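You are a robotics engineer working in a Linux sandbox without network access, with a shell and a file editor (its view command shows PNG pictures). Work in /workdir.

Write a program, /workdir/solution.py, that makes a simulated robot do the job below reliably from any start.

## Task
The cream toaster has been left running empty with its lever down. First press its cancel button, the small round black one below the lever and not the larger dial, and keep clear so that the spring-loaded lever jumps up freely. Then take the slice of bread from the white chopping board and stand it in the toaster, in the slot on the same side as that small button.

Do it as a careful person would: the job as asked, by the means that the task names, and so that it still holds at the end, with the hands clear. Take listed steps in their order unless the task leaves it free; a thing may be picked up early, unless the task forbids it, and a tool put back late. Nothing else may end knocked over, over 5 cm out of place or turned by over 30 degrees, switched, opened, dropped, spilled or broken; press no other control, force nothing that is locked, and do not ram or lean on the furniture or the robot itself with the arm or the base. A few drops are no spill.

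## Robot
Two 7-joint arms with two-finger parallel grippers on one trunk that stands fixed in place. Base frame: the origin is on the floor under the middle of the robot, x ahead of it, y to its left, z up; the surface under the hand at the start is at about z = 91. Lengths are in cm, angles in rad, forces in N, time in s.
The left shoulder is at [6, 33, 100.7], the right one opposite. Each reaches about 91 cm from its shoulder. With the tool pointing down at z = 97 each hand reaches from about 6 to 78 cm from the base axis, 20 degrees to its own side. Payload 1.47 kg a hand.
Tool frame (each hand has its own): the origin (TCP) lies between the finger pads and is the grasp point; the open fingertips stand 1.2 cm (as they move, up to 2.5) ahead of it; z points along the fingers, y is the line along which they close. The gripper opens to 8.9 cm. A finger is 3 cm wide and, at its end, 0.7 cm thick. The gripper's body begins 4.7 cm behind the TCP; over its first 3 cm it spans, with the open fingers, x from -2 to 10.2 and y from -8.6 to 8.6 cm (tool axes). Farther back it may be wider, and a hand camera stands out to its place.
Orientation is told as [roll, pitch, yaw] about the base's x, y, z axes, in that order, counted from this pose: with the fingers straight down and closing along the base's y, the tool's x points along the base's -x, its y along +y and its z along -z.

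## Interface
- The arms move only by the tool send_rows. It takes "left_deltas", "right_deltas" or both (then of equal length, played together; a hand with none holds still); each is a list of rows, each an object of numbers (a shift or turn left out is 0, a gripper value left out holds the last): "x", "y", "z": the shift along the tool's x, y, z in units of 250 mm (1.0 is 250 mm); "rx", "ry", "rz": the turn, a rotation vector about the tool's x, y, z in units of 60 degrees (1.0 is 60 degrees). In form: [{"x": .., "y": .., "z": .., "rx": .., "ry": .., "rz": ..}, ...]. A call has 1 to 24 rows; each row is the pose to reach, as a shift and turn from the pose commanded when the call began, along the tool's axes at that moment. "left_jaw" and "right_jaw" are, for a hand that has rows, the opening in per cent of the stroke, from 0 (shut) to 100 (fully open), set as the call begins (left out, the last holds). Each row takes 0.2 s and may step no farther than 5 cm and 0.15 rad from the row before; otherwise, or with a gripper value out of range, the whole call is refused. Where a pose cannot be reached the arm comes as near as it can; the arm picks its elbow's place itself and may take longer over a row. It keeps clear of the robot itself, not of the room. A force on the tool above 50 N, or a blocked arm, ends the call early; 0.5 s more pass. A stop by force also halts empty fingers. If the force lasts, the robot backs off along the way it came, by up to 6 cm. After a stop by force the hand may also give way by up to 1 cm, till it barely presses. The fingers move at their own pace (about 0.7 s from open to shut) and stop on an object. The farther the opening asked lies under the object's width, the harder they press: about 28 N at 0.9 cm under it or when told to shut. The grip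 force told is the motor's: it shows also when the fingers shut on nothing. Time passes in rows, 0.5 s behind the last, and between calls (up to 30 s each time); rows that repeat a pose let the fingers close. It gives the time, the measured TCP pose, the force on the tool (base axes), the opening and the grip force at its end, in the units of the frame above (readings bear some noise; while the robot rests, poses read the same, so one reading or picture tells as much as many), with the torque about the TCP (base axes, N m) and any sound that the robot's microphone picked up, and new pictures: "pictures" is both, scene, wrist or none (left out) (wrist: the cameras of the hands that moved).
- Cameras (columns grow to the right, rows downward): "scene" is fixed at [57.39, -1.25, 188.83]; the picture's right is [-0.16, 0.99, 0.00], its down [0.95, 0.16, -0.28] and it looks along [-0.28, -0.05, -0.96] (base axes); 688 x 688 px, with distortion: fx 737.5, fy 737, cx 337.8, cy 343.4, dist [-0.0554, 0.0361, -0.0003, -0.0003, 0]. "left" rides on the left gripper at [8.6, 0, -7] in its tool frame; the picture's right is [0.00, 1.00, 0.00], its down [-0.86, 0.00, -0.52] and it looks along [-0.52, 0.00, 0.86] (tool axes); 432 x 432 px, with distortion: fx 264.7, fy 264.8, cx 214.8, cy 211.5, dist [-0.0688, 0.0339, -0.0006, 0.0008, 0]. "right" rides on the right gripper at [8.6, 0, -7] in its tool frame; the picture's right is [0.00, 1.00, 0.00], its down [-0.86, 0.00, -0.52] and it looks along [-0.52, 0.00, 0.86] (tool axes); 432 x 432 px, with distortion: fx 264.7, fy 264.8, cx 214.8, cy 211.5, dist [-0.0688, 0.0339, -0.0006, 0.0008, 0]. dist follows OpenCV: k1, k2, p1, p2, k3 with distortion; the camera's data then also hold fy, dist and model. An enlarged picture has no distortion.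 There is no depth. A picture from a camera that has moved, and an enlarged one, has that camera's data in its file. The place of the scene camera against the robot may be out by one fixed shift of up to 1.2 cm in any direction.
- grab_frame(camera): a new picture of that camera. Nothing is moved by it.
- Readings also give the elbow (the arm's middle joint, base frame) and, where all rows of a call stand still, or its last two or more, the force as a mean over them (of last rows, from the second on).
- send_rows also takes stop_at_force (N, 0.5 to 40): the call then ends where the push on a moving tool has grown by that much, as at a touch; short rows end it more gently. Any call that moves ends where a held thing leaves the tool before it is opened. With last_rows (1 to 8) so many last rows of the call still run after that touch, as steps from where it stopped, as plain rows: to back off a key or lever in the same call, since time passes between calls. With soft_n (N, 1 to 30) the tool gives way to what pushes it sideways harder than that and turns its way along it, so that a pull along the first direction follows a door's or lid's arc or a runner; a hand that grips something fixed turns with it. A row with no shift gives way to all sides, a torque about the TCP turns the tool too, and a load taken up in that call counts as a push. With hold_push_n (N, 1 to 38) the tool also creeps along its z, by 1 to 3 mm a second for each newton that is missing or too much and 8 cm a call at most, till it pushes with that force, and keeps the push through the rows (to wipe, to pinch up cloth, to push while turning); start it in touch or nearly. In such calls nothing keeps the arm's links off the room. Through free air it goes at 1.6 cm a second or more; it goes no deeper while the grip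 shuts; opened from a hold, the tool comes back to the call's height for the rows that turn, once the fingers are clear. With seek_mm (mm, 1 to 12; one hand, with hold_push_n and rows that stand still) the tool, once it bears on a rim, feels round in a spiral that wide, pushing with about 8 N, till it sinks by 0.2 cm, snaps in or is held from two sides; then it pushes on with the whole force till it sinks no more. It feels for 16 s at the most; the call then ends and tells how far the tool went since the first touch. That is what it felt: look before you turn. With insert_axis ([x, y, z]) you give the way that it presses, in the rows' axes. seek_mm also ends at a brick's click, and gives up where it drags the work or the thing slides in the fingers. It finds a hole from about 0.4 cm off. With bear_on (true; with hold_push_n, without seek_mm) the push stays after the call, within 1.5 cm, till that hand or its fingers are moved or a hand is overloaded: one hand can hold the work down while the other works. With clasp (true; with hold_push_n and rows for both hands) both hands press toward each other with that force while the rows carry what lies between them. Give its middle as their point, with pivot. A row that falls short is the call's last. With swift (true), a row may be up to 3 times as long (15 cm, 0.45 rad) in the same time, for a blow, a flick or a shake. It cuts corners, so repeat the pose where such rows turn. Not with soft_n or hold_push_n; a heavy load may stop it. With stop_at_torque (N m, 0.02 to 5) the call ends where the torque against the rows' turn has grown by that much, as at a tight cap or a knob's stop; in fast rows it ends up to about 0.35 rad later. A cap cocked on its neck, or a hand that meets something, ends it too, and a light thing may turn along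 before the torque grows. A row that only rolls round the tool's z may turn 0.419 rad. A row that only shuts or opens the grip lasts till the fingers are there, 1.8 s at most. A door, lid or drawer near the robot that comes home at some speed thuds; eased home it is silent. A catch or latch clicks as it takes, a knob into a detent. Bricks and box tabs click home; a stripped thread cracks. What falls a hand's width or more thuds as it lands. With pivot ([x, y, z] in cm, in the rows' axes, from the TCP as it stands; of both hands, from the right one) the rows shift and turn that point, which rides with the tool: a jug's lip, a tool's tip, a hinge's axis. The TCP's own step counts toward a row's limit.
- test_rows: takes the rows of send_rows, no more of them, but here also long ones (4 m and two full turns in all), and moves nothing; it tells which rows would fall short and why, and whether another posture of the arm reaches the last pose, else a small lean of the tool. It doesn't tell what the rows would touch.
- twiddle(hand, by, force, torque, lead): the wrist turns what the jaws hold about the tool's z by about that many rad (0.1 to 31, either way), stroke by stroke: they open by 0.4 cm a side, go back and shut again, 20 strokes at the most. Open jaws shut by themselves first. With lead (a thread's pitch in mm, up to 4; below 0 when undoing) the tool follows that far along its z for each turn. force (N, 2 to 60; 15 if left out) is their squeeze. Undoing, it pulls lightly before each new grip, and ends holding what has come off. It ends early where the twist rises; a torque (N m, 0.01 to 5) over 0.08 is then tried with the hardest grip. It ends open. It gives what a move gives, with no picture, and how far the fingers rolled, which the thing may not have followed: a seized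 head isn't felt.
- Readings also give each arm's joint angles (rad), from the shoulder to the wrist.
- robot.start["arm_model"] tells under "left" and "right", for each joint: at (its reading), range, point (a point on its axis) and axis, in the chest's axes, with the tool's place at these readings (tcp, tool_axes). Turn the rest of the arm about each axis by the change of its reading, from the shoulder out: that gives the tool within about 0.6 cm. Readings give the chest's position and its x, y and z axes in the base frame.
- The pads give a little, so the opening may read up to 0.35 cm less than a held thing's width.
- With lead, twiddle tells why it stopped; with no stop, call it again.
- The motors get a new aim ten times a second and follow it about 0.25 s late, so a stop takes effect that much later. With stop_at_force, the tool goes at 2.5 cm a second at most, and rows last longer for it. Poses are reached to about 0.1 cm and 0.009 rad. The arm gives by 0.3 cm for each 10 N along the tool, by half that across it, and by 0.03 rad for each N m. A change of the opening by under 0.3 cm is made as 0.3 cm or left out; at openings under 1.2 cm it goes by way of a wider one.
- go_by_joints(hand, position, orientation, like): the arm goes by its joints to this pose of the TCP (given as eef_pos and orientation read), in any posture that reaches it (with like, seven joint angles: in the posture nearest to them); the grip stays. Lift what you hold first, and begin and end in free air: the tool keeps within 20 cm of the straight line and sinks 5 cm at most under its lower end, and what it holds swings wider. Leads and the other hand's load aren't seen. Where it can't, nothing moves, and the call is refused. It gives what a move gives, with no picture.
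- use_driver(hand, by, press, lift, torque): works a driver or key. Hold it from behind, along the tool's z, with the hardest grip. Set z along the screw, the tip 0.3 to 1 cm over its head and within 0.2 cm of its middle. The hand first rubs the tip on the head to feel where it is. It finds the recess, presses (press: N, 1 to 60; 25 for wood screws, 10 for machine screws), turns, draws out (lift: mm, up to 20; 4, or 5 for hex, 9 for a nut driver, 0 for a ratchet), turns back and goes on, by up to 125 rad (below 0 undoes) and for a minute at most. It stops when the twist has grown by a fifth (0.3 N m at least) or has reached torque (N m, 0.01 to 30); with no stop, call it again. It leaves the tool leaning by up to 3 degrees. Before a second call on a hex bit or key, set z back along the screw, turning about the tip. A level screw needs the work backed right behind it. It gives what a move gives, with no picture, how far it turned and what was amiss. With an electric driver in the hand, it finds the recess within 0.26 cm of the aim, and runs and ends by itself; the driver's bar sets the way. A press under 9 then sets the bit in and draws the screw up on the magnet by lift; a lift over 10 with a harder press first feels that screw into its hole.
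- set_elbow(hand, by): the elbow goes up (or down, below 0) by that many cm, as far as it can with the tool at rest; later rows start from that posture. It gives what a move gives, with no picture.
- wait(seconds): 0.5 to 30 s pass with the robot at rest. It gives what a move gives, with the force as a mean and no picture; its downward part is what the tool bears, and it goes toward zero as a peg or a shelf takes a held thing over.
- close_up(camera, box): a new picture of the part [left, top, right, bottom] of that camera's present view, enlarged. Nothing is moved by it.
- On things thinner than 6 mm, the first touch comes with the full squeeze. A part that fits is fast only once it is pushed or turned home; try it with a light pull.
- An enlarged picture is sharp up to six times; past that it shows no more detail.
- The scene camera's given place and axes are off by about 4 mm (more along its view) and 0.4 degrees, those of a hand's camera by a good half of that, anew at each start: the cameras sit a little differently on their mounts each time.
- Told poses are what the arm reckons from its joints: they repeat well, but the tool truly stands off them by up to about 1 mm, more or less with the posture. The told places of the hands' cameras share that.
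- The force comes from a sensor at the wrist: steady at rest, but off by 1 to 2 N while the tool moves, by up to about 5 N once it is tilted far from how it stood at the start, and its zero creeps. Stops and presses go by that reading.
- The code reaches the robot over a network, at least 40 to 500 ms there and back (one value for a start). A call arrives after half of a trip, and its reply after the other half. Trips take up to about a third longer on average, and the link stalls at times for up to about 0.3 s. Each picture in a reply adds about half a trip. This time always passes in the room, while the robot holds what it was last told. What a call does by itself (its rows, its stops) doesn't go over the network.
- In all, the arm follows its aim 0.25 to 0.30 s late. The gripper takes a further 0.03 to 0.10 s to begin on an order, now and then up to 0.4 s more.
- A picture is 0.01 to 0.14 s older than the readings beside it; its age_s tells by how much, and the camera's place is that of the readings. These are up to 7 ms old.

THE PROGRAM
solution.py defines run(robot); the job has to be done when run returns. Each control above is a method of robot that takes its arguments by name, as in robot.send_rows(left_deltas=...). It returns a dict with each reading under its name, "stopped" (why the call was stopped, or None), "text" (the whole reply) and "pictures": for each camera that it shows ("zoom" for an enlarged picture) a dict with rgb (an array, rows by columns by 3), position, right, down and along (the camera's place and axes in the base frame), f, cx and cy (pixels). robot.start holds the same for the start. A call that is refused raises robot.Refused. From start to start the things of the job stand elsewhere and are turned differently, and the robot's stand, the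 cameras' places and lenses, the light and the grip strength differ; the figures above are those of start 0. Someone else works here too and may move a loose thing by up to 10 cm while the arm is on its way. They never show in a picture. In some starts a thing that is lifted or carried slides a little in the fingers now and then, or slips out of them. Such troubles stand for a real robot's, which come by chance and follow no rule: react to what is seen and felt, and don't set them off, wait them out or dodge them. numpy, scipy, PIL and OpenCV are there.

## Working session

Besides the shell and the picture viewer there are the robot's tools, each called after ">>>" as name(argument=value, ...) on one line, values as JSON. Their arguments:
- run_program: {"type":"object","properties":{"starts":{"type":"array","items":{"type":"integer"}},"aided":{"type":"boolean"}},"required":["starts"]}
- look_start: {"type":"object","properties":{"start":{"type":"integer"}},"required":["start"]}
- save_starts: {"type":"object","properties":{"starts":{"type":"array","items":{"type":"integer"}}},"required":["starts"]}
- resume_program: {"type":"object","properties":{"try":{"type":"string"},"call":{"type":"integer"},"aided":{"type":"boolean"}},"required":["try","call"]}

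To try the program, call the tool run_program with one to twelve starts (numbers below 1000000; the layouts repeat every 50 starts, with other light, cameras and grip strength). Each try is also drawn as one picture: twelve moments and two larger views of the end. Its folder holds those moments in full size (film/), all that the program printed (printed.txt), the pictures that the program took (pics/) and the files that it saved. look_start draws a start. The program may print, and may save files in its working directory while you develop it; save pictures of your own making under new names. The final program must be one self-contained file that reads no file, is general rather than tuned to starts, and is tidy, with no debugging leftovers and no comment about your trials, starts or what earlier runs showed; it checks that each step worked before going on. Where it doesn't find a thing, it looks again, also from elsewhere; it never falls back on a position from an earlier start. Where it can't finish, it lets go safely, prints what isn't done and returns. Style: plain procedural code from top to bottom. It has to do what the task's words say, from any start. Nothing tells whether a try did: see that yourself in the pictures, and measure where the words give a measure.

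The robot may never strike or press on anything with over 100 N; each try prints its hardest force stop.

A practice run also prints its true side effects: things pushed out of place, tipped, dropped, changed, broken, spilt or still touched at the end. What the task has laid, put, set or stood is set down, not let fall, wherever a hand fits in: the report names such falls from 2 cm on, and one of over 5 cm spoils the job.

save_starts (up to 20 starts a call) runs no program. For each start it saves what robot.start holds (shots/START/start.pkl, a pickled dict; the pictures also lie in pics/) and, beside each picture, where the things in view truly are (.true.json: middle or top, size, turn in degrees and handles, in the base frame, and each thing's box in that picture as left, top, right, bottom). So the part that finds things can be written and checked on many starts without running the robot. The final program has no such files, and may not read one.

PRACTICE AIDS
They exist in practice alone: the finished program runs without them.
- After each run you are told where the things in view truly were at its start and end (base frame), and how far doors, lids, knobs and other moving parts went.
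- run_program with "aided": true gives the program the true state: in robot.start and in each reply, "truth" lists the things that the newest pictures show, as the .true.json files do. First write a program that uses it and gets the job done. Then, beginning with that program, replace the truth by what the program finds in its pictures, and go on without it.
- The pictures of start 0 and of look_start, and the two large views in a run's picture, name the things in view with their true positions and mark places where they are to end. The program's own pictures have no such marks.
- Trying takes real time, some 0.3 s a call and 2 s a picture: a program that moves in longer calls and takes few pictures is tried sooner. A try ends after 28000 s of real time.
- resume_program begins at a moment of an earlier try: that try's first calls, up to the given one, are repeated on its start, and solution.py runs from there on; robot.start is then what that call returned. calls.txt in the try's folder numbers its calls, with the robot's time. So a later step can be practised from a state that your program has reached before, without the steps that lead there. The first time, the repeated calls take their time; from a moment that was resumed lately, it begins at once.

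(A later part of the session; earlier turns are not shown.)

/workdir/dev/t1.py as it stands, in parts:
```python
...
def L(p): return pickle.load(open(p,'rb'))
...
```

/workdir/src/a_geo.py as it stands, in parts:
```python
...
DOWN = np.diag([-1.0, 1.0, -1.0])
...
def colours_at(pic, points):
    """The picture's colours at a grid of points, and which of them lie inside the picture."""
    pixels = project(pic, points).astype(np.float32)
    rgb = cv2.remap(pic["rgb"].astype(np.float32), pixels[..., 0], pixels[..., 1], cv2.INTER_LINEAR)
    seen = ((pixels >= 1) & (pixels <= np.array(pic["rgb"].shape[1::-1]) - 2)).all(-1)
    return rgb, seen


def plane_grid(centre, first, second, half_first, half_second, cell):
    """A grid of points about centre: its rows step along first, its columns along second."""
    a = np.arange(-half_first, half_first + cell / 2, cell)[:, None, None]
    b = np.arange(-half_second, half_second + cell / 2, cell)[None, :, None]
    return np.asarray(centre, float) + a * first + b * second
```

```bash
cd /workdir; ls; ls dev src runs | head -120; wc -l src/*.py; cat src/a_geo.py src/b_see.py
```

```text
dev
pics
runs
shots
solution.py
src
start0
summ.py
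dev:
build.sh
debug.py
e1.py
e10.py
e11.py
e12.py
e13.py
e14.py
e15.py
e16.py
e17.py
e2.py
e3.py
e4.py
e5.py
e6.py
e7.py
e8.py
e9.py
grid.py
k1.py
k2.py
kin.py
lib.py
mk.sh
multi.py
sheet.py
stats.py
t1.py
t10.py
t11.py
t2.py
t3.py
t4.py
t5.py
t6.py
t7.py
t8.py
t9.py

runs:
003_start8
004_start8
005_start8
006_start6
007_start6
008_start6
009_start6
010_start6
011_start6
012_start6
013_start6
014_start6
015_start6
016_start6
017_start6
018_start0
018_start12
018_start14
018_start25
018_start5
018_start8
019_start1
019_start12
019_start18
019_start21
019_start25
019_start28
019_start3
019_start33
019_start37
019_start5
019_start8
019_start9
020_start1
021_start37
022_start0
022_start10
022_start11
022_start17
022_start2
022_start4
022_start6
022_start7

src:
a_geo.py
b_see.py
c_move.py
d_job.py
  115 src/a_geo.py
  203 src/b_see.py
   78 src/c_move.py
  300 src/d_job.py
  696 total
"""Cancel the running toaster, then stand the slice of bread in the slot on the cancel button's side.

Lengths are in cm and angles in degrees. The left hand presses the button. The right hand draws the
slice over the board's edge, pinches it there and passes it to the left hand, which stands it in the slot.
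"""
import cv2
import numpy as np
from scipy.spatial.transform import Rotation

UP = np.array([0.0, 0.0, 1.0])
DOWN = np.diag([-1.0, 1.0, -1.0])
STROKE = 8.89
FINGER_WIDTH = 3.0

COUNTER_Z = 91.0
WORK_AREA = np.array([55.0, 0.0, COUNTER_Z])
BOARD_Z = COUNTER_Z + 0.9
BOARD_SIZE = (35.0, 25.0)
SLICE_Z = BOARD_Z + 1.3
SLICE_AREA = 110.0
TOASTER_Z = COUNTER_Z + 19.0
FRAME_SIZE = (18.3, 10.3)       # the metal frame round both slots
SLOT_OFFSET = 2.8               # from the toaster's middle to a slot's
PANEL_OFFSET = 13.9             # from the toaster's middle to the face of its controls
LEVER_OFFSET = 14.8             # and to the lever's knob
BUTTON_Z = COUNTER_Z + 3.8
LEVER_DOWN_Z, LEVER_UP_Z = COUNTER_Z + 8.8, COUNTER_Z + 16.3
CARRIAGE_Z = COUNTER_Z + 12.0   # what the slice stands on while the lever is up

OVERHANG = 1.8                  # how far the slice is drawn out over the board's edge
HOOK_AHEAD = 1.0                # where along that edge it is pinched, from its middle
PINCH = 1.0                     # the opening that holds the slice without denting it
PASS_YAW = -35.0                # the direction of the slice's plane while it changes hands
PASS_NEAREST = 47.0             # nearer than this the left arm has no room to take it
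HANG = {"right": 9.1, "left": 5.3}          # how far the slice hangs below each hand's fingertips over the board
TURNING_WAY = ((38, 0, PASS_YAW), (38, 8, -110), (40, 12, -180))        # x, y and yaw of the left hand
RIGHT_REST = np.array([36.0, -44.0, COUNTER_Z + 27])
RIGHT_POSTURE = [0.0, 0.0, 0.0, 2.0, 0.2, 1.2, 0.2]
LEFT_POSTURE = [0.9, 0.0, 0.0, 2.4, 0.0, -0.3, 0.3]
CRUST_STEP = 0.06               # the spacing of the points of a traced crust
HELD_EDGE = {                   # start and direction of the crust that faces each hand's camera, in tool axes
    "left": (np.array([4.1, 0.0, 1.8]), np.array([0.47, 0.0, 0.88])),
    "right": (np.array([5.1, 0.0, 3.0]), np.array([0.0, 0.0, 1.0])),
}


class StepFailed(Exception):
    """A step did not have the result that it should."""


# ---------------------------------------------------------------- geometry

def heading(yaw):
    return np.array([np.cos(np.radians(yaw)), np.sin(np.radians(yaw)), 0.0])


def wrap(angle, period):
    return (angle + period / 2) % period - period / 2


def at_height(point, z):
    return np.array([point[0], point[1], z])


def aim(yaw, dip, roll=0.0):
    """Tool axes with the fingers toward yaw and dipped; the camera is on top at roll 0, on the right at 90."""
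    sin, cos = np.sin(np.radians(dip)), np.cos(np.radians(dip))
    z = heading(yaw) * cos - UP * sin
    x = heading(yaw) * sin + UP * cos
    return np.column_stack([x, np.cross(z, x), z]) @ Rotation.from_euler("z", roll, degrees=True).as_matrix()


def tip_ahead(width):
    """How far the fingertips stand ahead of the TCP at this opening."""
    return np.sqrt(5.5 ** 2 - (width / 2 - 0.9) ** 2) - 3.0


def tips_at(point, axes, width):
    """The pose that has the middle between the fingertips at point."""
    return point - axes[:, 2] * tip_ahead(width), axes


def hook_at(point, yaw, dip, width):
    """The pose, with one finger above the other, that has the lower pad's front edge at point."""
    across = heading(yaw) * np.sin(np.radians(dip)) + UP * np.cos(np.radians(dip))
    return tips_at(point + across * width / 2, aim(yaw, dip, 90), width)


def project(pic, points):
    """Pixels of points in the base frame; far outside the picture for those that the camera cannot see."""
    local = (np.asarray(points, float) - pic["position"]) @ np.array([pic["right"], pic["down"], pic["along"]]).T
    depth = np.maximum(local[..., 2], 1e-3)
    x, y = local[..., 0] / depth, local[..., 1] / depth
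    r2 = np.minimum(x * x + y * y, 4.0)
    k1, k2, p1, p2, k3 = np.zeros(5) if pic.get("dist") is None else pic["dist"]
    gain = 1 + k1 * r2 + k2 * r2 ** 2 + k3 * r2 ** 3
    column = pic["f"] * (x * gain + 2 * p1 * x * y + p2 * (r2 + 2 * x * x)) + pic["cx"]
    row = pic.get("fy", pic["f"]) * (y * gain + p1 * (r2 + 2 * y * y) + 2 * p2 * x * y) + pic["cy"]
    return np.where((r2 < 4.0)[..., None], np.stack([column, row], -1), -100.0)


def colours_at(pic, points):
    """The picture's colours at a grid of points, and which of them lie inside the picture."""
    pixels = project(pic, points).astype(np.float32)
    rgb = cv2.remap(pic["rgb"].astype(np.float32), pixels[..., 0], pixels[..., 1], cv2.INTER_LINEAR)
    seen = ((pixels >= 1) & (pixels <= np.array(pic["rgb"].shape[1::-1]) - 2)).all(-1)
    return rgb, seen


def plane_grid(centre, first, second, half_first, half_second, cell):
    """A grid of points about centre: its rows step along first, its columns along second."""
    a = np.arange(-half_first, half_first + cell / 2, cell)[:, None, None]
    b = np.arange(-half_second, half_second + cell / 2, cell)[None, :, None]
    return np.asarray(centre, float) + a * first + b * second


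# ---------------------------------------------------------------- seeing

def search_rectangle(pic, centre, reach, yaws, size, pale_inside):
    """Where, on the level plane through centre, a rectangle's outline best parts an even pale area from a darker one."""
    cell = 0.4
    grid = plane_grid(centre, heading(0), heading(90), reach + size[0] / 2, reach + size[0] / 2, cell)
    rgb, seen = colours_at(pic, grid)
    pale, seen = rgb.min(-1) * seen, seen.astype(np.float32)
    span = cell * np.ceil((np.hypot(*size) / 2 + 2) / cell)
    patch = plane_grid(np.zeros(3), heading(0), heading(90), span, span, cell)

    def mean_over(image, area):
        kernel = (area / area.sum()).astype(np.float32)
        share = cv2.filter2D(seen, -1, kernel, borderType=cv2.BORDER_CONSTANT)
        return cv2.filter2D(image, -1, kernel, borderType=cv2.BORDER_CONSTANT) / np.maximum(share, 0.05), share

    best = (0.0, None, None)
    for yaw in yaws:
        out = np.maximum(np.abs(patch @ heading(yaw)) - size[0] / 2, np.abs(patch @ heading(yaw + 90)) - size[1] / 2)
        inner, outer = (out < -0.2) & (out > (-1.6 if pale_inside else -size[1])), (out > 0.2) & (out < 1.6)
        light_area, dark_area = (inner, outer) if pale_inside else (outer, inner)
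        light, share = mean_over(pale, light_area)
        spread = np.sqrt(np.maximum(mean_over(pale ** 2, light_area)[0] - light ** 2, 0))
        score = (light - mean_over(pale, dark_area)[0] - 0.5 * spread) / (light + 40) * np.minimum(share / (0.35 if pale_inside else 0.7), 1)
        index = np.unravel_index(score.argmax(), score.shape)
        if score[index] > best[0]:
            best = (float(score[index]), grid[index], float(yaw))
    return best


def fit_rectangle(pic, centre, yaw, size, pale_inside):
    """Refine a rectangle by where the pale area ends along its sides; also gives the share of its outline found."""
    level = 0.55 if pale_inside else 0.8
    for leeway in (1.6, 1.0, 0.6):
        steps = np.arange(-leeway, leeway, 0.04) * (1 if pale_inside else -1)
        points, terms = [], []
        for side in range(4):
            normal, along = heading(yaw + 90 * side), heading(yaw + 90 * side + 90)
            for place in np.arange(1 - size[1 - side % 2] / 2, size[1 - side % 2] / 2 - 0.9, 0.4):
                points.append(centre + normal * (size[side % 2] / 2 + steps[:, None]) + along * place)
                terms.append([normal[0], normal[1], -place, 1.0])
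        rgb, seen = colours_at(pic, np.array(points))
        pale, seen = rgb[:, :5].mean(1) + 1, seen.all(1)
        darker = (rgb / pale[:, None]).min(-1) < level
        usable = seen & darker.any(1) & ~darker[:, :6].any(1) & (pale.min(1) > 50)
        if usable.sum() < 20:
            return centre, yaw, 0.0
        tint = pale[:, 2] / pale[:, 1]
        usable &= np.abs(tint - np.median(tint[usable])) < 0.07
        terms, offsets = np.array(terms)[usable], steps[darker.argmax(1)][usable]
        weight = np.ones(len(offsets))
        for scale in (1.0, 0.5, 0.3, 0.2, 0.15, 0.15):
            matrix = terms.T @ (terms * weight[:, None]) + np.diag([0.1, 0.1, 1.0, 5.0])
            change = np.linalg.solve(matrix, terms.T @ (offsets * weight))
            weight = 1 / (1 + ((offsets - terms @ change) / scale) ** 2) ** 2
        centre, yaw = centre + [change[0], change[1], 0], yaw + np.degrees(change[2])
    return centre, yaw, (np.abs(offsets - terms @ change) < 0.25).sum() / seen.sum()


def find_rectangle(pic, known, z, size, pale_inside):
    """A rectangle's middle and the direction of its long side, or None; searched near its known place, if any."""
    if known is None:
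        near, reach, yaws = WORK_AREA, 45, np.arange(-90, 90, 4)
    else:
        near, reach, yaws = known["centre"], 14, known["yaw"] + np.arange(-24, 25, 4)
    score, centre, yaw = search_rectangle(pic, at_height(near, z), reach, yaws, size, pale_inside)
    if score < 0.33:
        return None
    centre, yaw, found = fit_rectangle(pic, centre, yaw, size, pale_inside)
    return {"centre": centre, "yaw": wrap(yaw, 180)} if found > 0.5 else None


def find_toaster(pic, known=None):
    return find_rectangle(pic, known, TOASTER_Z, FRAME_SIZE, False)


def find_board(pic, known=None):
    return find_rectangle(pic, known, BOARD_Z, BOARD_SIZE, True)


def before_toaster(toaster, distance, z):
    """The point at height z that lies this far from the toaster's middle toward its controls."""
    return at_height(toaster["centre"] - heading(toaster["yaw"]) * distance, z)


def find_button(pic, toaster):
    """The smaller of the two round black controls, and its side of the toaster (1 left, -1 right), or None."""
    cell, left = 0.05, heading(toaster["yaw"] + 90)
    grid = plane_grid(before_toaster(toaster, PANEL_OFFSET, BUTTON_Z), UP, left, 2.4, 6.0, cell)
    value = colours_at(pic, grid)[0].max(-1)
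    dark = (value < 0.4 * np.percentile(value, 70)).astype(np.uint8)
    dark = cv2.morphologyEx(dark, cv2.MORPH_OPEN, cv2.getStructuringElement(cv2.MORPH_ELLIPSE, (17, 17)))
    count, labels, stats, _ = cv2.connectedComponentsWithStats(dark)
    controls = []
    for label in range(1, count):
        wide, high, area = stats[label, 2:] * [cell, cell, cell ** 2]
        middle = grid[labels == label].mean(0)
        if wide < 3.5 and 0.6 < wide / high < 1.5 and abs(middle[2] - BUTTON_Z) < 1.2:
            controls.append((area, middle))
    if len(controls) != 2:
        return None
    (small, button), (large, dial) = sorted(controls, key=lambda control: control[0])
    if not 0.6 < small < 2.4 or large < 1.8 * small:
        return None
    return at_height(button, BUTTON_Z), np.sign((button - dial) @ left)


def lever_shows_at(pic, toaster, height):
    """Whether the lever's dark knob is seen at this height, on both sides of its slit."""
    left = heading(toaster["yaw"] + 90)
    rgb, seen = colours_at(pic, plane_grid(before_toaster(toaster, LEVER_OFFSET, height), UP, left, 0.2, 4.0, 0.1))
    value = rgb.max(-1).mean(0)
    return bool(seen.all() and (value < 0.65 * np.percentile(value, 75)).mean() > 0.25)


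def lever_is_up(pic, toaster):
    return lever_shows_at(pic, toaster, LEVER_UP_Z) and not lever_shows_at(pic, toaster, LEVER_DOWN_Z)


def yellowness(pic, rgb):
    """How much yellower than the picture's pale things these colours are, and how bright beside them."""
    pixels = pic["rgb"].reshape(-1, 3)[::7].astype(float)
    pale = pixels.min(1)
    white = np.median(pixels[pale > 0.7 * np.percentile(pale, 95)], axis=0)
    red, green, blue = np.moveaxis(rgb / white, -1, 0)
    return (green - blue) / (green + blue + 0.05), red


def find_slice(pic, near, reach, z=SLICE_Z):
    """The outline and middle of the slice lying flat with its top at z, and the direction of one of its sides, or None."""
    cell = 0.08 if reach < 25 else 0.16
    grid = plane_grid(at_height(near, z), heading(0), heading(90), reach, reach, cell)
    rgb, seen = colours_at(pic, grid)
    yellow, bright = yellowness(pic, cv2.GaussianBlur(rgb, (0, 0), 0.08 / cell))
    yellow -= 0.25 * np.clip(1 - bright, 0, 1)
    disc = cv2.getStructuringElement(cv2.MORPH_ELLIPSE, (int(1.2 / cell) | 1,) * 2)
    for level in (0.08, 0.06, 0.04, 0.02, 0.0):
        mask = (seen & (yellow > level) & (bright > 0.55)).astype(np.uint8)
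        cv2.drawContours(mask, cv2.findContours(mask, cv2.RETR_EXTERNAL, cv2.CHAIN_APPROX_SIMPLE)[0], -1, 1, -1)
        mask = cv2.morphologyEx(mask, cv2.MORPH_OPEN, disc)
        for contour in cv2.findContours(mask, cv2.RETR_EXTERNAL, cv2.CHAIN_APPROX_NONE)[0]:
            area = cv2.contourArea(contour) * cell ** 2
            sides = np.array(cv2.minAreaRect(contour)[1]) * cell
            solid = area > 0.93 * cv2.contourArea(cv2.convexHull(contour)) * cell ** 2
            if solid and abs(area / SLICE_AREA - 1) < 0.15 and 9.5 < sides.min() and sides.max() < 13.5:
                outline = grid[contour[:, 0, 1], contour[:, 0, 0]]
                chords = np.roll(outline, int(3 / cell), axis=0) - outline
                yaw = np.degrees(np.angle(np.exp(4j * np.arctan2(chords[:, 1], chords[:, 0])).sum())) / 4
                axes = np.array([heading(yaw), heading(yaw + 90), UP])
                centre = ((outline @ axes.T).min(0) + (outline @ axes.T).max(0)) / 2 @ axes
                return {"centre": centre, "yaw": yaw, "outline": outline}
    return None


def trace_crust(pic, start, along, across):
    """Follow the crust of a slice that is seen edge-on, from start; gives how far aside each bit of it lies, or None."""
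    half_width = 4.0
    grid = plane_grid(start + along * 6, along, across, 6, half_width, CRUST_STEP)
    rgb, seen = colours_at(pic, grid)
    yellow, bright = yellowness(pic, cv2.GaussianBlur(rgb, (0, 0), 1.5))
    mask = seen & (yellow > 0.2) & (bright > 0.27)
    near_start = mask & (np.linalg.norm(grid - start - along * 1.5, axis=-1) < 2)
    if not near_start.any():
        return None
    mask &= bright > 0.62 * np.median(bright[near_start])
    aside = []
    for row in cv2.morphologyEx(mask.astype(np.uint8), cv2.MORPH_OPEN, np.ones((9, 9), np.uint8)):
        runs = np.flatnonzero(np.diff(np.concatenate([[0], row, [0]]))).reshape(-1, 2) * CRUST_STEP - half_width
        last = np.median(aside[-5:]) if aside else 0.0
        middles = [run.mean() for run in runs if run[1] - run[0] < 2.4 and abs(run.mean() - last) < (0.5 if aside else 2.5)]
        if not middles:
            break
        aside.append(min(middles, key=lambda middle: abs(middle - last)))
    return np.array(aside) if len(aside) * CRUST_STEP > 3.0 else None


def finger_midline(pic, pose, width):
    """How far aside of their true place the fingertips appear to their own camera; 0 if they do not stand out."""
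    position, axes = pose
    cell = 0.02
    grid = plane_grid(position + axes @ [FINGER_WIDTH / 2, 0, 1.5], axes[:, 2], axes[:, 1], 0.2, width / 2 + 1.4, cell)
    value = colours_at(pic, grid)[0].max(-1).mean(0)
    dark = np.flatnonzero(value < (value.min() + np.median(value)) / 2)
    if len(dark) == 0 or abs((dark[-1] - dark[0]) * cell - (width + 1.25)) > 0.3:
        return 0.0
    return (dark[0] + dark[-1] - len(value) + 1) / 2 * cell


def slot_of(toaster, side):
    return toaster["centre"] + heading(toaster["yaw"] + 90) * side * SLOT_OFFSET


def slice_stands(pic, toaster, side):
    """Whether the slot on this side is filled, with a crust running along above it, while the other one is dark."""
    forward, left = heading(toaster["yaw"]), heading(toaster["yaw"] + 90)
    filled = []
    for slot in (slot_of(toaster, side), slot_of(toaster, -side)):
        bright = yellowness(pic, colours_at(pic, plane_grid(slot, forward, left, 7, 1.0, 0.1))[0])[1]
        filled.append((bright > 0.35).mean())
    starts = [slot_of(toaster, side) - forward * back + UP * 3 for back in (7, 5, 3, 1)]
    return filled[0] > 0.2 > filled[1] and any(trace_crust(pic, start, forward, left) is not None for start in starts)
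```

```bash
cd /workdir; cat src/c_move.py src/d_job.py
```

```text
# ---------------------------------------------------------------- moving and looking

def pose_of(rig, hand):
    reading = rig["reading"]
    turn = Rotation.from_euler("xyz", reading[hand + "_orientation"]).as_matrix()
    return np.array(reading[hand + "_eef_pos"], float), turn @ DOWN


def shifted(rig, hand, shift):
    position, axes = pose_of(rig, hand)
    return position + shift, axes


def move(rig, hand, *poses, step=2.5, turn=0.11, jaw=None, **limits):
    """Go through the poses on straight lines, at most step cm and turn rad a row; tells whether the hand got there."""
    position, axes = pose_of(rig, hand)
    way = []
    for goal, goal_axes in poses:
        twist = Rotation.from_matrix(axes.T @ goal_axes).as_rotvec()
        count = int(max(1, np.ceil(np.linalg.norm(goal - position) / step), np.ceil(np.linalg.norm(twist) / turn)))
        for share in np.arange(1, count + 1) / count:
            way.append((position + (goal - position) * share, axes @ Rotation.from_rotvec(twist * share).as_matrix()))
        position, axes = goal, goal_axes
    if jaw is not None:
        limits[hand + "_jaw"] = 100 * jaw / STROKE
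    for first in range(0, len(way), 23):
        part = way[first:first + 23]
        position, axes = pose_of(rig, hand)
        rows = []
        for goal, goal_axes in part + part[-1:]:
            shift = axes.T @ (goal - position) / 25
            twist = Rotation.from_matrix(axes.T @ goal_axes).as_rotvec(degrees=True) / 60
            rows.append(dict(zip(("x", "y", "z", "rx", "ry", "rz"), map(float, [*shift, *twist]))))
        rig["reading"] = rig["robot"].send_rows(**{hand + "_deltas": rows}, **limits)
        if rig["reading"]["stopped"] or np.linalg.norm(pose_of(rig, hand)[0] - part[-1][0]) > 0.8:
            return False
    return True


def travel(rig, hand, *poses, **options):
    """A move that has to arrive. The hand with the slice leaves a trail, by which it can go back to the board."""
    if not move(rig, hand, *poses, **options):
        raise StepFailed(f"the {hand} hand did not arrive ({rig['reading']['stopped'] or 'out of reach'})")
    if hand == rig["holder"]:
        rig["trail"].append(poses[-1])


def swing(rig, hand, pose, posture):
    """Go to the pose by the joints, ending in a posture like the given one."""
    orientation = Rotation.from_matrix(pose[1] @ DOWN).as_euler("xyz")
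    rig["reading"] = rig["robot"].go_by_joints(
        hand=hand, position=pose[0].tolist(), orientation=orientation.tolist(), like=posture)
    travel(rig, hand, pose)


def set_jaw(rig, hand, width):
    rig["reading"] = rig["robot"].send_rows(**{hand + "_deltas": [{"x": 0.0}] * 3, hand + "_jaw": 100 * width / STROKE})


def picture(rig, camera):
    """A new picture, with the camera's place corrected as far as its error is known."""
    pic = dict(rig["robot"].grab_frame(camera=camera)["pictures"][camera])
    pic["position"] = np.asarray(pic["position"]) - np.asarray(pic["right"]) * rig["camera_error"].get(camera, 0.0)
    return pic


def held_crust(rig):
    """The crust of the held slice, as the holding hand's camera sees it."""
    hand = rig["holder"]
    position, axes = pose_of(rig, hand)
    start, along = HELD_EDGE[hand]
    for _ in range(2):
        crust = trace_crust(picture(rig, hand), position + axes @ start, axes @ along, axes[:, 1])
        if crust is not None:
            return crust
    raise StepFailed(f"the slice does not hang in the {hand} hand")


# ---------------------------------------------------------------- cancelling the toaster

def search_toaster(rig):
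    """Look for the toaster with the scene camera and, failing that, with the left hand's from several places."""
    toaster = find_toaster(picture(rig, "scene"))
    for y in (35.0, 15.0, -5.0):
        if toaster is None:
            travel(rig, "left", (np.array([34.0, y, TOASTER_Z + 15]), aim(0, 76, 180)))
            toaster = find_toaster(picture(rig, "left")) or find_toaster(picture(rig, "scene"))
    if toaster is None:
        raise StepFailed("the toaster was not found")
    return toaster


def view_toaster(rig, toaster, aside=0.0):
    """Measure the toaster with the left hand's camera from above its front; gives it and the picture."""
    for _ in range(4):
        expected = toaster or search_toaster(rig)
        place = before_toaster(expected, 18, TOASTER_Z + 13.5) + heading(expected["yaw"] + 90) * aside
        travel(rig, "left", (place, aim(expected["yaw"], 76, 180)))
        pic = picture(rig, "left")
        toaster = find_toaster(pic, expected)
        if toaster is not None and np.linalg.norm(toaster["centre"] - expected["centre"]) < 3.5:
            return toaster, pic
    raise StepFailed("the toaster could not be measured")


def press_button(rig, toaster, button, side, force):
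    """Press with the shut fingers' upper front edge, the hand leaning back and outward, away from the lever."""
    forward, axes = heading(toaster["yaw"]), aim(toaster["yaw"] - 15 * side, 56, 180)
    edge = button + axes[:, 0] * FINGER_WIDTH / 2
    travel(rig, "left", tips_at(edge - forward * 4, axes, 0), step=2.0, jaw=0)
    if move(rig, "left", tips_at(edge - forward * 1.3, axes, 0), step=0.5, stop_at_force=force):
        move(rig, "left", tips_at(edge + forward * 1.5, axes, 0), step=0.15, stop_at_force=force)
    travel(rig, "left", tips_at(edge - forward * 4, axes, 0))


def cancel_toaster(rig):
    """Press the cancel button, harder each time, until the lever is seen up; gives the toaster and the button's side."""
    toaster, _ = view_toaster(rig, None)
    for force in (3.5, 5.5, 8.0, 10.0):
        between = before_toaster(toaster, 24, TOASTER_Z + 4), aim(toaster["yaw"], 76, 180)
        front_view = before_toaster(toaster, 23, BUTTON_Z + 7.2), aim(toaster["yaw"], 70, 180)
        travel(rig, "left", between, front_view, step=4.0)
        found = find_button(picture(rig, "left"), toaster)
        if found is not None:
            press_button(rig, toaster, *found, force)
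        travel(rig, "left", front_view)
        travel(rig, "left", between, step=4.0, jaw=STROKE)
        toaster, pic = view_toaster(rig, toaster)
        if found is not None and lever_is_up(pic, toaster):
            return toaster, found[1]
    raise StepFailed("the cancel button was not found" if found is None else "the lever did not come up")


# ---------------------------------------------------------------- picking the slice up

def board_frame(board):
    """The direction from the board's right edge toward its middle, and the board's half sizes that way and across."""
    long_side_runs_ahead = abs(board["yaw"]) < 45
    return 90 + wrap(board["yaw"], 90), np.array(BOARD_SIZE[::-1] if long_side_runs_ahead else BOARD_SIZE) / 2


def slice_view(spot, board):
    yaw = board_frame(board)[0]
    return at_height(spot - heading(yaw) * 3, COUNTER_Z + 20), aim(yaw, 90, 90)


def view_slice(rig, board=None, spot=None):
    """Measure the slice and the board with the right hand's camera from straight above the slice.

    Without a spot to look at, the scene camera is asked; if that fails too, the board is searched end by end.
    """
    for along in (-8, 6, -8, 6, 0):
        if spot is None:
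            travel(rig, "right", (RIGHT_REST, pose_of(rig, "right")[1]), step=4.0, jaw=STROKE)
            pic = picture(rig, "scene")
            board = find_board(pic) or board or {"centre": WORK_AREA + [0, -15, 0], "yaw": 0.0}
            bread = find_slice(pic, board["centre"], 24)
            spot = bread["centre"] if bread else board["centre"] + heading(board["yaw"]) * along
            swing(rig, "right", slice_view(spot, board), RIGHT_POSTURE)
        else:
            travel(rig, "right", slice_view(spot, board), jaw=STROKE)
        pic = picture(rig, "right")
        bread, measured = find_slice(pic, spot, 20), find_board(pic, board)
        if bread and measured and np.linalg.norm((bread["centre"] - spot)[:2]) < 3.5:
            return bread, measured
        board, spot = measured or board, bread["centre"] if bread and measured else None
    raise StepFailed("the slice was not found on the board")


def hook_point(bread, yaw):
    """The point of the slice's right edge that is to be pinched."""
    inward, ahead = heading(yaw), heading(yaw - 90)
    offsets = bread["outline"] - bread["centre"]
    edge = offsets[(np.abs(offsets @ ahead - HOOK_AHEAD) < FINGER_WIDTH / 2) & (offsets @ inward < 0)]
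    return bread["centre"] + ahead * HOOK_AHEAD + inward * np.median(edge @ inward)


def slide_slice(rig, bread, shift, yaw, askew):
    """Rest two fingertips on the slice and shift it, turning it from askew to square with yaw."""
    width = 3.0
    first = tips_at(bread["centre"] + heading(yaw + askew) - UP * 0.2, aim(yaw + askew, 90, 90), width)
    last = tips_at(bread["centre"] + shift + heading(yaw) - UP * 0.2, aim(yaw, 90, 90), width)
    travel(rig, "right", (first[0] + UP * 3, first[1]), jaw=width)
    if "right" not in rig["camera_error"]:
        rig["camera_error"]["right"] = finger_midline(picture(rig, "right"), pose_of(rig, "right"), width)
    if move(rig, "right", first, step=0.5, stop_at_force=10):
        move(rig, "right", last, step=1.0, turn=0.06)
    travel(rig, "right", shifted(rig, "right", UP * 5))


def draw_to_edge(rig):
    """Slide the slice until it lies square and juts out over the board's right edge; gives the slice and the board."""
    bread, board = view_slice(rig)
    for _ in range(5):
        yaw, half = board_frame(board)
        inward, ahead = heading(yaw), heading(yaw - 90)
        offset = bread["centre"] - board["centre"]
        if abs(offset @ inward) > half[0] or abs(offset @ ahead) > half[1]:
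            raise StepFailed("the slice does not lie on the board")
        askew = wrap(bread["yaw"] - yaw, 90)
        half_slice = (bread["centre"] - hook_point(bread, yaw + askew)) @ heading(yaw + askew)
        outward = offset @ inward + half[0] - half_slice + OVERHANG
        along = np.clip(offset @ ahead, 7 - half[1], half[1] - 7) - offset @ ahead
        if abs(outward) < 0.35 and abs(askew) < 7 and abs(along) < 2:
            return bread, board
        shift = ahead * along - inward * outward
        slide_slice(rig, bread, shift, yaw, askew if abs(askew) > 5 else 0.0)
        bread, board = view_slice(rig, board, bread["centre"] + shift)
    raise StepFailed("the slice could not be drawn over the board's edge")


def pinch_and_lift(rig, bread, board):
    """Feel for the counter, slip a finger under the jutting edge, pinch lightly and raise the slice until it hangs."""
    yaw, dip, width = board_frame(board)[0], 34, 2.6
    inward = heading(yaw)
    edge = at_height(hook_point(bread, yaw), COUNTER_Z)
    outside = edge - inward * 0.7
    travel(rig, "right", hook_at(edge - inward * 1.5 + UP * 5, yaw, dip, width), jaw=width)
    if move(rig, "right", hook_at(outside + UP * 1.2, yaw, dip, width), step=0.5, stop_at_force=4):
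        move(rig, "right", hook_at(outside + UP * 0.45, yaw, dip, width), step=0.1, stop_at_force=2)
    height = (pose_of(rig, "right")[0] - hook_at(outside, yaw, dip, width)[0])[2]
    under = edge + inward * 1.2 + UP * np.clip(height, 0.68, 0.8)
    if height > 1.1 or not move(rig, "right", hook_at(under, yaw, dip, width), step=0.4):
        travel(rig, "right", shifted(rig, "right", UP * 0.3 - inward * 2.5))
        raise StepFailed("the finger did not get under the slice")
    set_jaw(rig, "right", 1.4)
    set_jaw(rig, "right", PINCH)
    rig["holder"], rig["trail"] = "right", []
    tip = pose_of(rig, "right")[0] - hook_at(np.zeros(3), yaw, dip, PINCH)[0]
    arc = [hook_at(tip + UP * up + inward * over, yaw, tilt, PINCH)
           for up, over, tilt in ((2, 0.6, dip), (5, 3, 55), (9, 8, 90), (12, 9, 90))]
    travel(rig, "right", *arc, step=0.9, turn=0.08)
    held_crust(rig)


# ---------------------------------------------------------------- passing it on and standing it in the slot

def hand_over(rig, board):
    """Over the board, take the slice that hangs by its side from the right hand by its near end with the left."""
    ahead, left = heading(PASS_YAW), heading(PASS_YAW + 90)
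    hang = np.array([max(PASS_NEAREST, board["centre"][0] - 9), board["centre"][1] - 1, BOARD_Z + 12.6])
    travel(rig, "right", tips_at(hang, aim(PASS_YAW, 90), PINCH), step=1.5, turn=0.08)
    axes = aim(PASS_YAW, 28)
    grip = hang - ahead * 3.4 - UP * 3.8
    ready = tips_at(grip - axes[:, 2] * 7.5, axes, PINCH)
    swing(rig, "left", ready, LEFT_POSTURE)
    for width in (1.05, 0.95, 0.85):
        crust = trace_crust(picture(rig, "left"), hang - ahead * 6.2 - UP, -UP, left)
        if crust is None:
            raise StepFailed("the slice is not where it should hang")
        taking = tips_at(grip + left * (np.median(crust) + 0.45), axes, PINCH)
        travel(rig, "left", taking, step=1.5, jaw=4.5)
        set_jaw(rig, "left", 1.5)
        set_jaw(rig, "left", width)
        if rig["reading"]["left_gripper_force"] > 0.4:
            break
        set_jaw(rig, "left", 4.5)
        travel(rig, "left", ready, step=1.5)
    else:
        raise StepFailed("the left hand got no hold of the slice")
    set_jaw(rig, "right", 3.5)
    rig["holder"], rig["trail"] = "left", [taking]
    travel(rig, "right", shifted(rig, "right", UP * 6 + ahead * 2), (RIGHT_REST, aim(0, 90)), step=4.0)
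    held_crust(rig)


def turn_left_hand(rig):
    """Raise the left hand from the board and turn it half round in front of the robot; a slice in it then hangs upright."""
    position, axes = pose_of(rig, "left")
    tips = position + axes[:, 2] * tip_ahead(PINCH)
    travel(rig, "left", tips_at(at_height(tips, BOARD_Z + 15) - heading(PASS_YAW) * 3, aim(PASS_YAW, 60), PINCH))
    for x, y, yaw in TURNING_WAY:
        travel(rig, "left", tips_at(np.array([x, y, TOASTER_Z + 11]), aim(yaw, 90), PINCH))


def enter_slot(rig, toaster, side):
    """Centre the slice's lower edge over the slot and dip it in; gives where the fingertips then are, or None."""
    forward, left = heading(toaster["yaw"]), heading(toaster["yaw"] + 90)
    over = slot_of(toaster, side) + forward * 0.2 + UP * 11.5
    hover = tips_at(over, aim(toaster["yaw"], 68, 180), PINCH)
    travel(rig, "left", hover, step=2.0)
    before = held_crust(rig)
    corner = np.median(before[-15:-3])
    over, axes = over - left * corner * 0.55, aim(toaster["yaw"] + 4.5 * corner, 68, 180)
    travel(rig, "left", tips_at(over - UP * 0.5, axes, PINCH), tips_at(over - UP * 4.5, axes, PINCH), step=0.7)
    after = held_crust(rig)
    if abs(len(after) - len(before)) * CRUST_STEP < 1.8 and abs(np.median(after[-15:-3]) - corner * 0.55) < 1.2:
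        return over - UP * 4.5, axes
    travel(rig, "left", hover, step=0.7)
    return None


def stand_in_slot(rig, toaster, side):
    """Lower the slice into the slot until it stands on the carriage, and let go of it."""
    for _ in range(3):
        toaster, _ = view_toaster(rig, toaster, aside=9.5 * side)
        entered = enter_slot(rig, toaster, side)
        if entered is not None:
            break
    else:
        raise StepFailed("the slice did not go into the slot")
    tips, axes = entered
    travel(rig, "left", tips_at(at_height(tips, CARRIAGE_Z + 8.4), axes, PINCH), step=0.7)
    # The slice leans after a finger, which would pull it out again unless the jaws open all the way.
    set_jaw(rig, "left", 3.0)
    set_jaw(rig, "left", STROKE)
    rig["holder"] = None
    travel(rig, "left", shifted(rig, "left", UP * 8 - heading(toaster["yaw"]) * 3))


# ---------------------------------------------------------------- the job

def lay_down(rig):
    """Take the hand that may hold the slice back along its trail, lay the slice on the board and let go."""
    hand, trail = rig["holder"], rig["trail"]
    rig["holder"] = None
    if trail and move(rig, hand, *trail[::-1]):
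        position, axes = trail[0]
        height = (position + axes[:, 2] * tip_ahead(PINCH))[2] - BOARD_Z
        aside = axes[:, 1] * np.sqrt(HANG[hand] ** 2 - 2.5 ** 2)
        move(rig, hand, (position - UP * (height - HANG[hand]) + aside * 0.1, axes),
             (position - UP * (height - 2.5) + aside, axes), step=0.7, stop_at_force=10)
    set_jaw(rig, hand, 5.0)


def withdraw(rig):
    """Lay down what may be held, and draw both hands back from the counter."""
    if rig["holder"] is not None:
        lay_down(rig)
    position, axes = pose_of(rig, "right")
    travel(rig, "right", (at_height(position, max(position[2], RIGHT_REST[2] - 6)), axes))
    travel(rig, "right", (RIGHT_REST, aim(0, 90) if axes[0, 0] > 0 else axes), jaw=STROKE)
    position, axes = pose_of(rig, "left")
    if axes[0, 0] > 0:
        travel(rig, "left", (position + UP * 3 - axes[:, 2] * 4, axes))
        turn_left_hand(rig)
    else:
        travel(rig, "left", (at_height(position, max(position[2], TOASTER_Z + 13)), axes))
    set_jaw(rig, "left", STROKE)


def load_toaster(rig, toaster, side):
    """Bring the slice from the board into the slot, beginning anew after a step that failed."""
    problem = None
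    for _ in range(4):
        try:
            bread, board = draw_to_edge(rig)
            pinch_and_lift(rig, bread, board)
            hand_over(rig, board)
            turn_left_hand(rig)
            stand_in_slot(rig, toaster, side)
            problem = "the slice is not seen standing in the slot"
        except (StepFailed, rig["robot"].Refused) as failure:
            problem = str(failure)
            withdraw(rig)
        toaster, pic = view_toaster(rig, toaster)
        if slice_stands(pic, toaster, side) and lever_is_up(pic, toaster):
            return
        print(f"Setback: {problem}.")
    raise StepFailed(problem)


def run(robot):
    rig = {"robot": robot, "reading": robot.start, "camera_error": {}, "holder": None, "trail": []}
    undone = "the toaster is not cancelled and the slice is not in it"
    try:
        travel(rig, "right", (RIGHT_REST, DOWN), step=4.0)
        toaster, side = cancel_toaster(rig)
        undone = "the slice does not stand in the toaster"
        load_toaster(rig, toaster, side)
        print("Done: the lever is up and the slice stands in the slot on the cancel button's side.")
    except (StepFailed, robot.Refused) as failure:
        print(f"Not done: {undone}, as {failure}.")
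        try:
            withdraw(rig)
        except (StepFailed, robot.Refused) as second_failure:
            print(f"The hands are not fully drawn back: {second_failure}.")
```

```bash
cd /workdir; cat dev/t11.py; echo ------; cat dev/t1.py; echo ------; cat dev/debug.py; echo -----; cat dev/build.sh; echo ----; cat dev/t8.py; echo; cat dev/stats.py; cat dev/multi.py
```

```text
exec(open('/workdir/dev/t1.py').read())
def pose(r,h): return np.array(r[h+'_eef_pos']), Rotation.from_euler('xyz',r[h+'_orientation']).as_matrix()@DOWN
def f(a): return 'None'.ljust(20) if a is None else '%4.1f %5.2f %5.2f    '%(len(a)*.06,np.median(a[:10]),np.median(a[-15:-3]))
for s in (0,2,4,6,7,10,11,17):
    d=L(f'/workdir/runs/022_start{s}/p07_right.pkl'); o='%d %.2f  '%(s,finger_midline(d['pic'],pose(d['r'],'right'),3.0))
    for n in ('p11','p12','p13','p14','p15'):
        d=L(f'/workdir/runs/022_start{s}/{n}_left.pkl'); p,R=pose(d['r'],'left'); a,b=HELD_EDGE['left']; o+=f(trace_crust(d['pic'],p+R@a,R@b,R[:,1]))
    d=L(f'/workdir/runs/022_start{s}/p16_left.pkl'); print(o,slice_stands(d['pic'],find_toaster(d['pic']),1))
------
import sys,glob,pickle,json,time; sys.path.insert(0,'/workdir/dev')
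exec(open('/workdir/src/a_geo.py').read()+open('/workdir/src/b_see.py').read())
def L(p): return pickle.load(open(p,'rb'))
def rep(f,t,yaw):
    if f is None: return 'NONE'.ljust(40)
    return '%6.2f %6.2f %5.1f s%.2f f%.2f      '%(*(f['centre'][:2]-np.array(t[:2])),f['yaw']-yaw,f['score'],f['found'])
def truth(s):
    T={}
    for f in glob.glob(f'/workdir/shots/{s}/pics/*.true.json'):
        T.update({t['name']:t for t in json.load(open(f))['things']})
    if 'chopping board' not in T and 'slice of bread' in T: T['chopping board']={'centre':np.array(T['slice of bread']['centre'])+[9.9,0,0]}
    return T
R19=(1,3,5,8,9,12,18,21,25,28,33,37)
------


# ---- development logging
import pickle as _pk
_log = open("log.txt", "w")
_n = [0]
def _fmt(v):
    if isinstance(v, dict): return "{" + " ".join(f"{k}={_fmt(x)}" for k, x in v.items() if k not in ("outline", "rgb", "robot", "reading")) + "}" if "rgb" not in v else "pic"
    if isinstance(v, tuple): return "(" + ", ".join(_fmt(x) for x in v) + ")"
    if isinstance(v, np.ndarray): return str(np.round(v, 2)) if v.size <= 3 else "n%.1f %.2f..%.2f" % (v.size * .06, np.median(v[:10]), np.median(v[-15:-3])) if v.ndim == 1 else "R"
    return "%.2f" % v if isinstance(v, (float, np.floating)) else str(v)
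def _wrap(name):
    f = globals()[name]
    def g(*a, **k):
        out = f(*a, **k); line = f"{name} -> {_fmt(out)}"
        if name in ("move", "set_jaw"):
            rig, hand = a[:2]; r = rig["reading"]; p = pose_of(rig, hand)[0]
            line += f" t{r['time']:.0f} {hand} {p} " + (f"err {np.round(p - a[-1][0], 2)} " if name == "move" else "") + f"F{r[hand + '_contact_force']} w{r[hand + '_width']} g{r[hand + '_gripper_force']} {(r['stopped'] or '')[:50]}" + "".join(" " + l for l in r["text"].split("\n") if "heard" in l)
            for t in r.get("truth") or []:
                if t["name"] == "slice of bread": line += f" bread {t['centre']}"
        if name == "picture":
            _n[0] += 1; line += f" {_n[0]:02d} {a[1]}"; _pk.dump(dict(pic=out, r={k: v for k, v in a[0]["reading"].items() if k != "pictures"}), open(f"p{_n[0]:02d}_{a[1]}.pkl", "wb"))
        _log.write(line + "\n"); _log.flush()
        return out
    globals()[name] = g
for _name in ("move", "set_jaw", "picture", "find_toaster", "find_board", "find_slice", "find_button", "lever_shows_at", "trace_crust", "finger_midline", "hook_point", "pinch_and_lift", "hand_over", "stand_in_slot", "slice_stands", "carry"):
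    if _name in globals(): _wrap(_name)
-----
#!/bin/bash
cd /workdir; cat src/a_geo.py src/b_see.py src/c_move.py src/d_job.py "$@" > solution.py; python3 -c "import solution" 
----
exec(open('/workdir/dev/t1.py').read()); exec(open('/workdir/src/c_move.py').read()+open('/workdir/src/d_job.py').read())
def D(s,n): return L(f'/workdir/runs/019_start{s}/{n}.pkl')
for s in R19:
    o=''
    for n in ('d_top','t_top2'):
        d=D(s,n); c=d['truth']['toaster']['centre']; t=find_toaster(d['pic'],{'centre':c,'yaw':0})
        o+=' None' if t is None else ' %s %s %s %s |'%(np.round(t['centre']-c,2)[:2],slice_stands(d['pic'],t,1),slice_stands(d['pic'],t,-1),lever_is_up(d['pic'],t))
    d=D(s,'b_top2'); b=find_slice(d['pic'],d['truth']['slice of bread']['centre'],20)
    print(s,o,D(s,'d_top')['truth']['slice of bread']['centre'],'hook %.2f'%((hook_point(b,87)-b['centre'])@heading(87)))

import sys,glob,re
for d in sorted(glob.glob('/workdir/runs/%s_*'%sys.argv[1])):
    L=open(d+'/log.txt').read().split('\n')
    tr=[l.split('-> ')[1] for l in L if l.startswith('trace')]
    jaw=[re.search(r'w(\S+) g(\S+)',l).groups() for l in L if l.startswith('set_jaw')]
    fm=[l.split('-> ')[1] for l in L if l.startswith('finger')]
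    st=[re.search(r'err \[(.*?)\]',l).group(1).split() for l in L if l.startswith('move -> False')]
    print(d.split('start')[1].rjust(4),'cal',fm,'stops',[(s[0],s[2]) for s in st],'pinch',jaw[1:4:2],'\n      ',' | '.join(tr[:6]))
import sys,glob; sys.path.insert(0,'/workdir/dev')
from grid import *
run=sys.argv[1]; names=sys.argv[2].split(','); S=int(sys.argv[3]) if len(sys.argv)>3 else 260
rows=[]
for d in sorted(glob.glob('/workdir/runs/%s_*'%run)):
    row=[]
    for n in names:
        f=glob.glob(d+'/'+n+'.p[kn][lg]')
        im=(L(f[0])['pic']['rgb'] if f[0].endswith('pkl') else cv2.imread(f[0])[...,::-1]) if f else np.zeros((S,S,3),np.uint8)
        im=cv2.resize(np.ascontiguousarray(im),(S,S),interpolation=cv2.INTER_AREA); cv2.putText(im,d.split('start')[-1]+' '+n,(4,18),0,0.55,(0,255,0),2); row.append(im)
    rows.append(np.hstack(row))
if len(sys.argv)>4:
    k=int(sys.argv[4])
    while len(rows)%k: rows.append(rows[0]*0)
    rows=[np.hstack(rows[i:i+k]) for i in range(0,len(rows),k)]
save('a',np.vstack(rows))
```

```bash
cd /workdir; cat > dev/t12.py <<'E'
exec(open('/workdir/dev/t1.py').read())
def pose(r,h): return np.array(r[h+'_eef_pos']), Rotation.from_euler('xyz',r[h+'_orientation']).as_matrix()@DOWN
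ims=[]
for s in (0,2,4,6,7,10,11,17):
    d=L(f'/workdir/runs/022_start{s}/p07_right.pkl'); p,R=pose(d['r'],'right')
    g=plane_grid(p+R@[1.5,0,0.8],R[:,2],R[:,1],2.0,3.5,0.02)
    rgb=colours_at(d['pic'],g)[0]
    ims.append(rgb[::-1].astype(np.uint8))
    v=colours_at(d['pic'],plane_grid(p+R@[1.5,0,1.5],R[:,2],R[:,1],0.2,2.9,0.02))[0].max(-1).mean(0)
    print(s,' '.join('%3d'%x for x in v[::8]))
im=np.vstack([np.hstack(ims[:4]),np.hstack(ims[4:])])
cv2.imwrite('/workdir/pics/a.png',im[...,::-1])
E
python3 dev/t12.py
```

```text
0 146 139 144  47  46  46  35  63 136 188 191 194 194 195 195 195 193 195 195 196 197 200 200 198 197  84  37  44  46  47 159 205 208 210 211 211 212
2 161 134 149 183 195 193  43  43  43  34  81 197 197 200 204 204 205 202 202 202 203 206 207 208 211 211 210 169  50  34  46  45  45 223 222 225 227
4 201 175 166 204 188  54  53  52  43 100 224 233 238 240 242 243 244 241 240 239 240 241 247 248 248 243 204  69  48  56  57  74 250 254 254 254 254
6 144 116 118 187 199 195 190  47  46  49  38  99 197 201 206 209 209 209 209 210 212 216 219 220 223 223 221 219  84  38  45  48  49 199 227 231 233
7 165 147 163 191 205  55  55  57  48  86 205 203 207 208 209 209 208 209 208 208 210 214 217 216 217 217 216  79  53  62  61  62 223 224 227 231 231
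10 153 142 193 202 198  55  54  54  44  79 193 201 205 207 208 208 208 207 208 209 212 212 213 216 214 212 202  71  43  56  56  55 220 222 226 226 225
11 174 149 157 206 215  79  59  61  49  57 197 216 220 223 225 228 228 227 227 226 229 231 232 235 233 230 232  81  49  61  63  64 236 239 243 244 245
17 100  76  74 122 100  25  26  24  23  79 149 155 161 163 167 168 170 170 171 170 172 173 175 174 171 168 152  29  21  29  29  52 177 179 183 186 186
```

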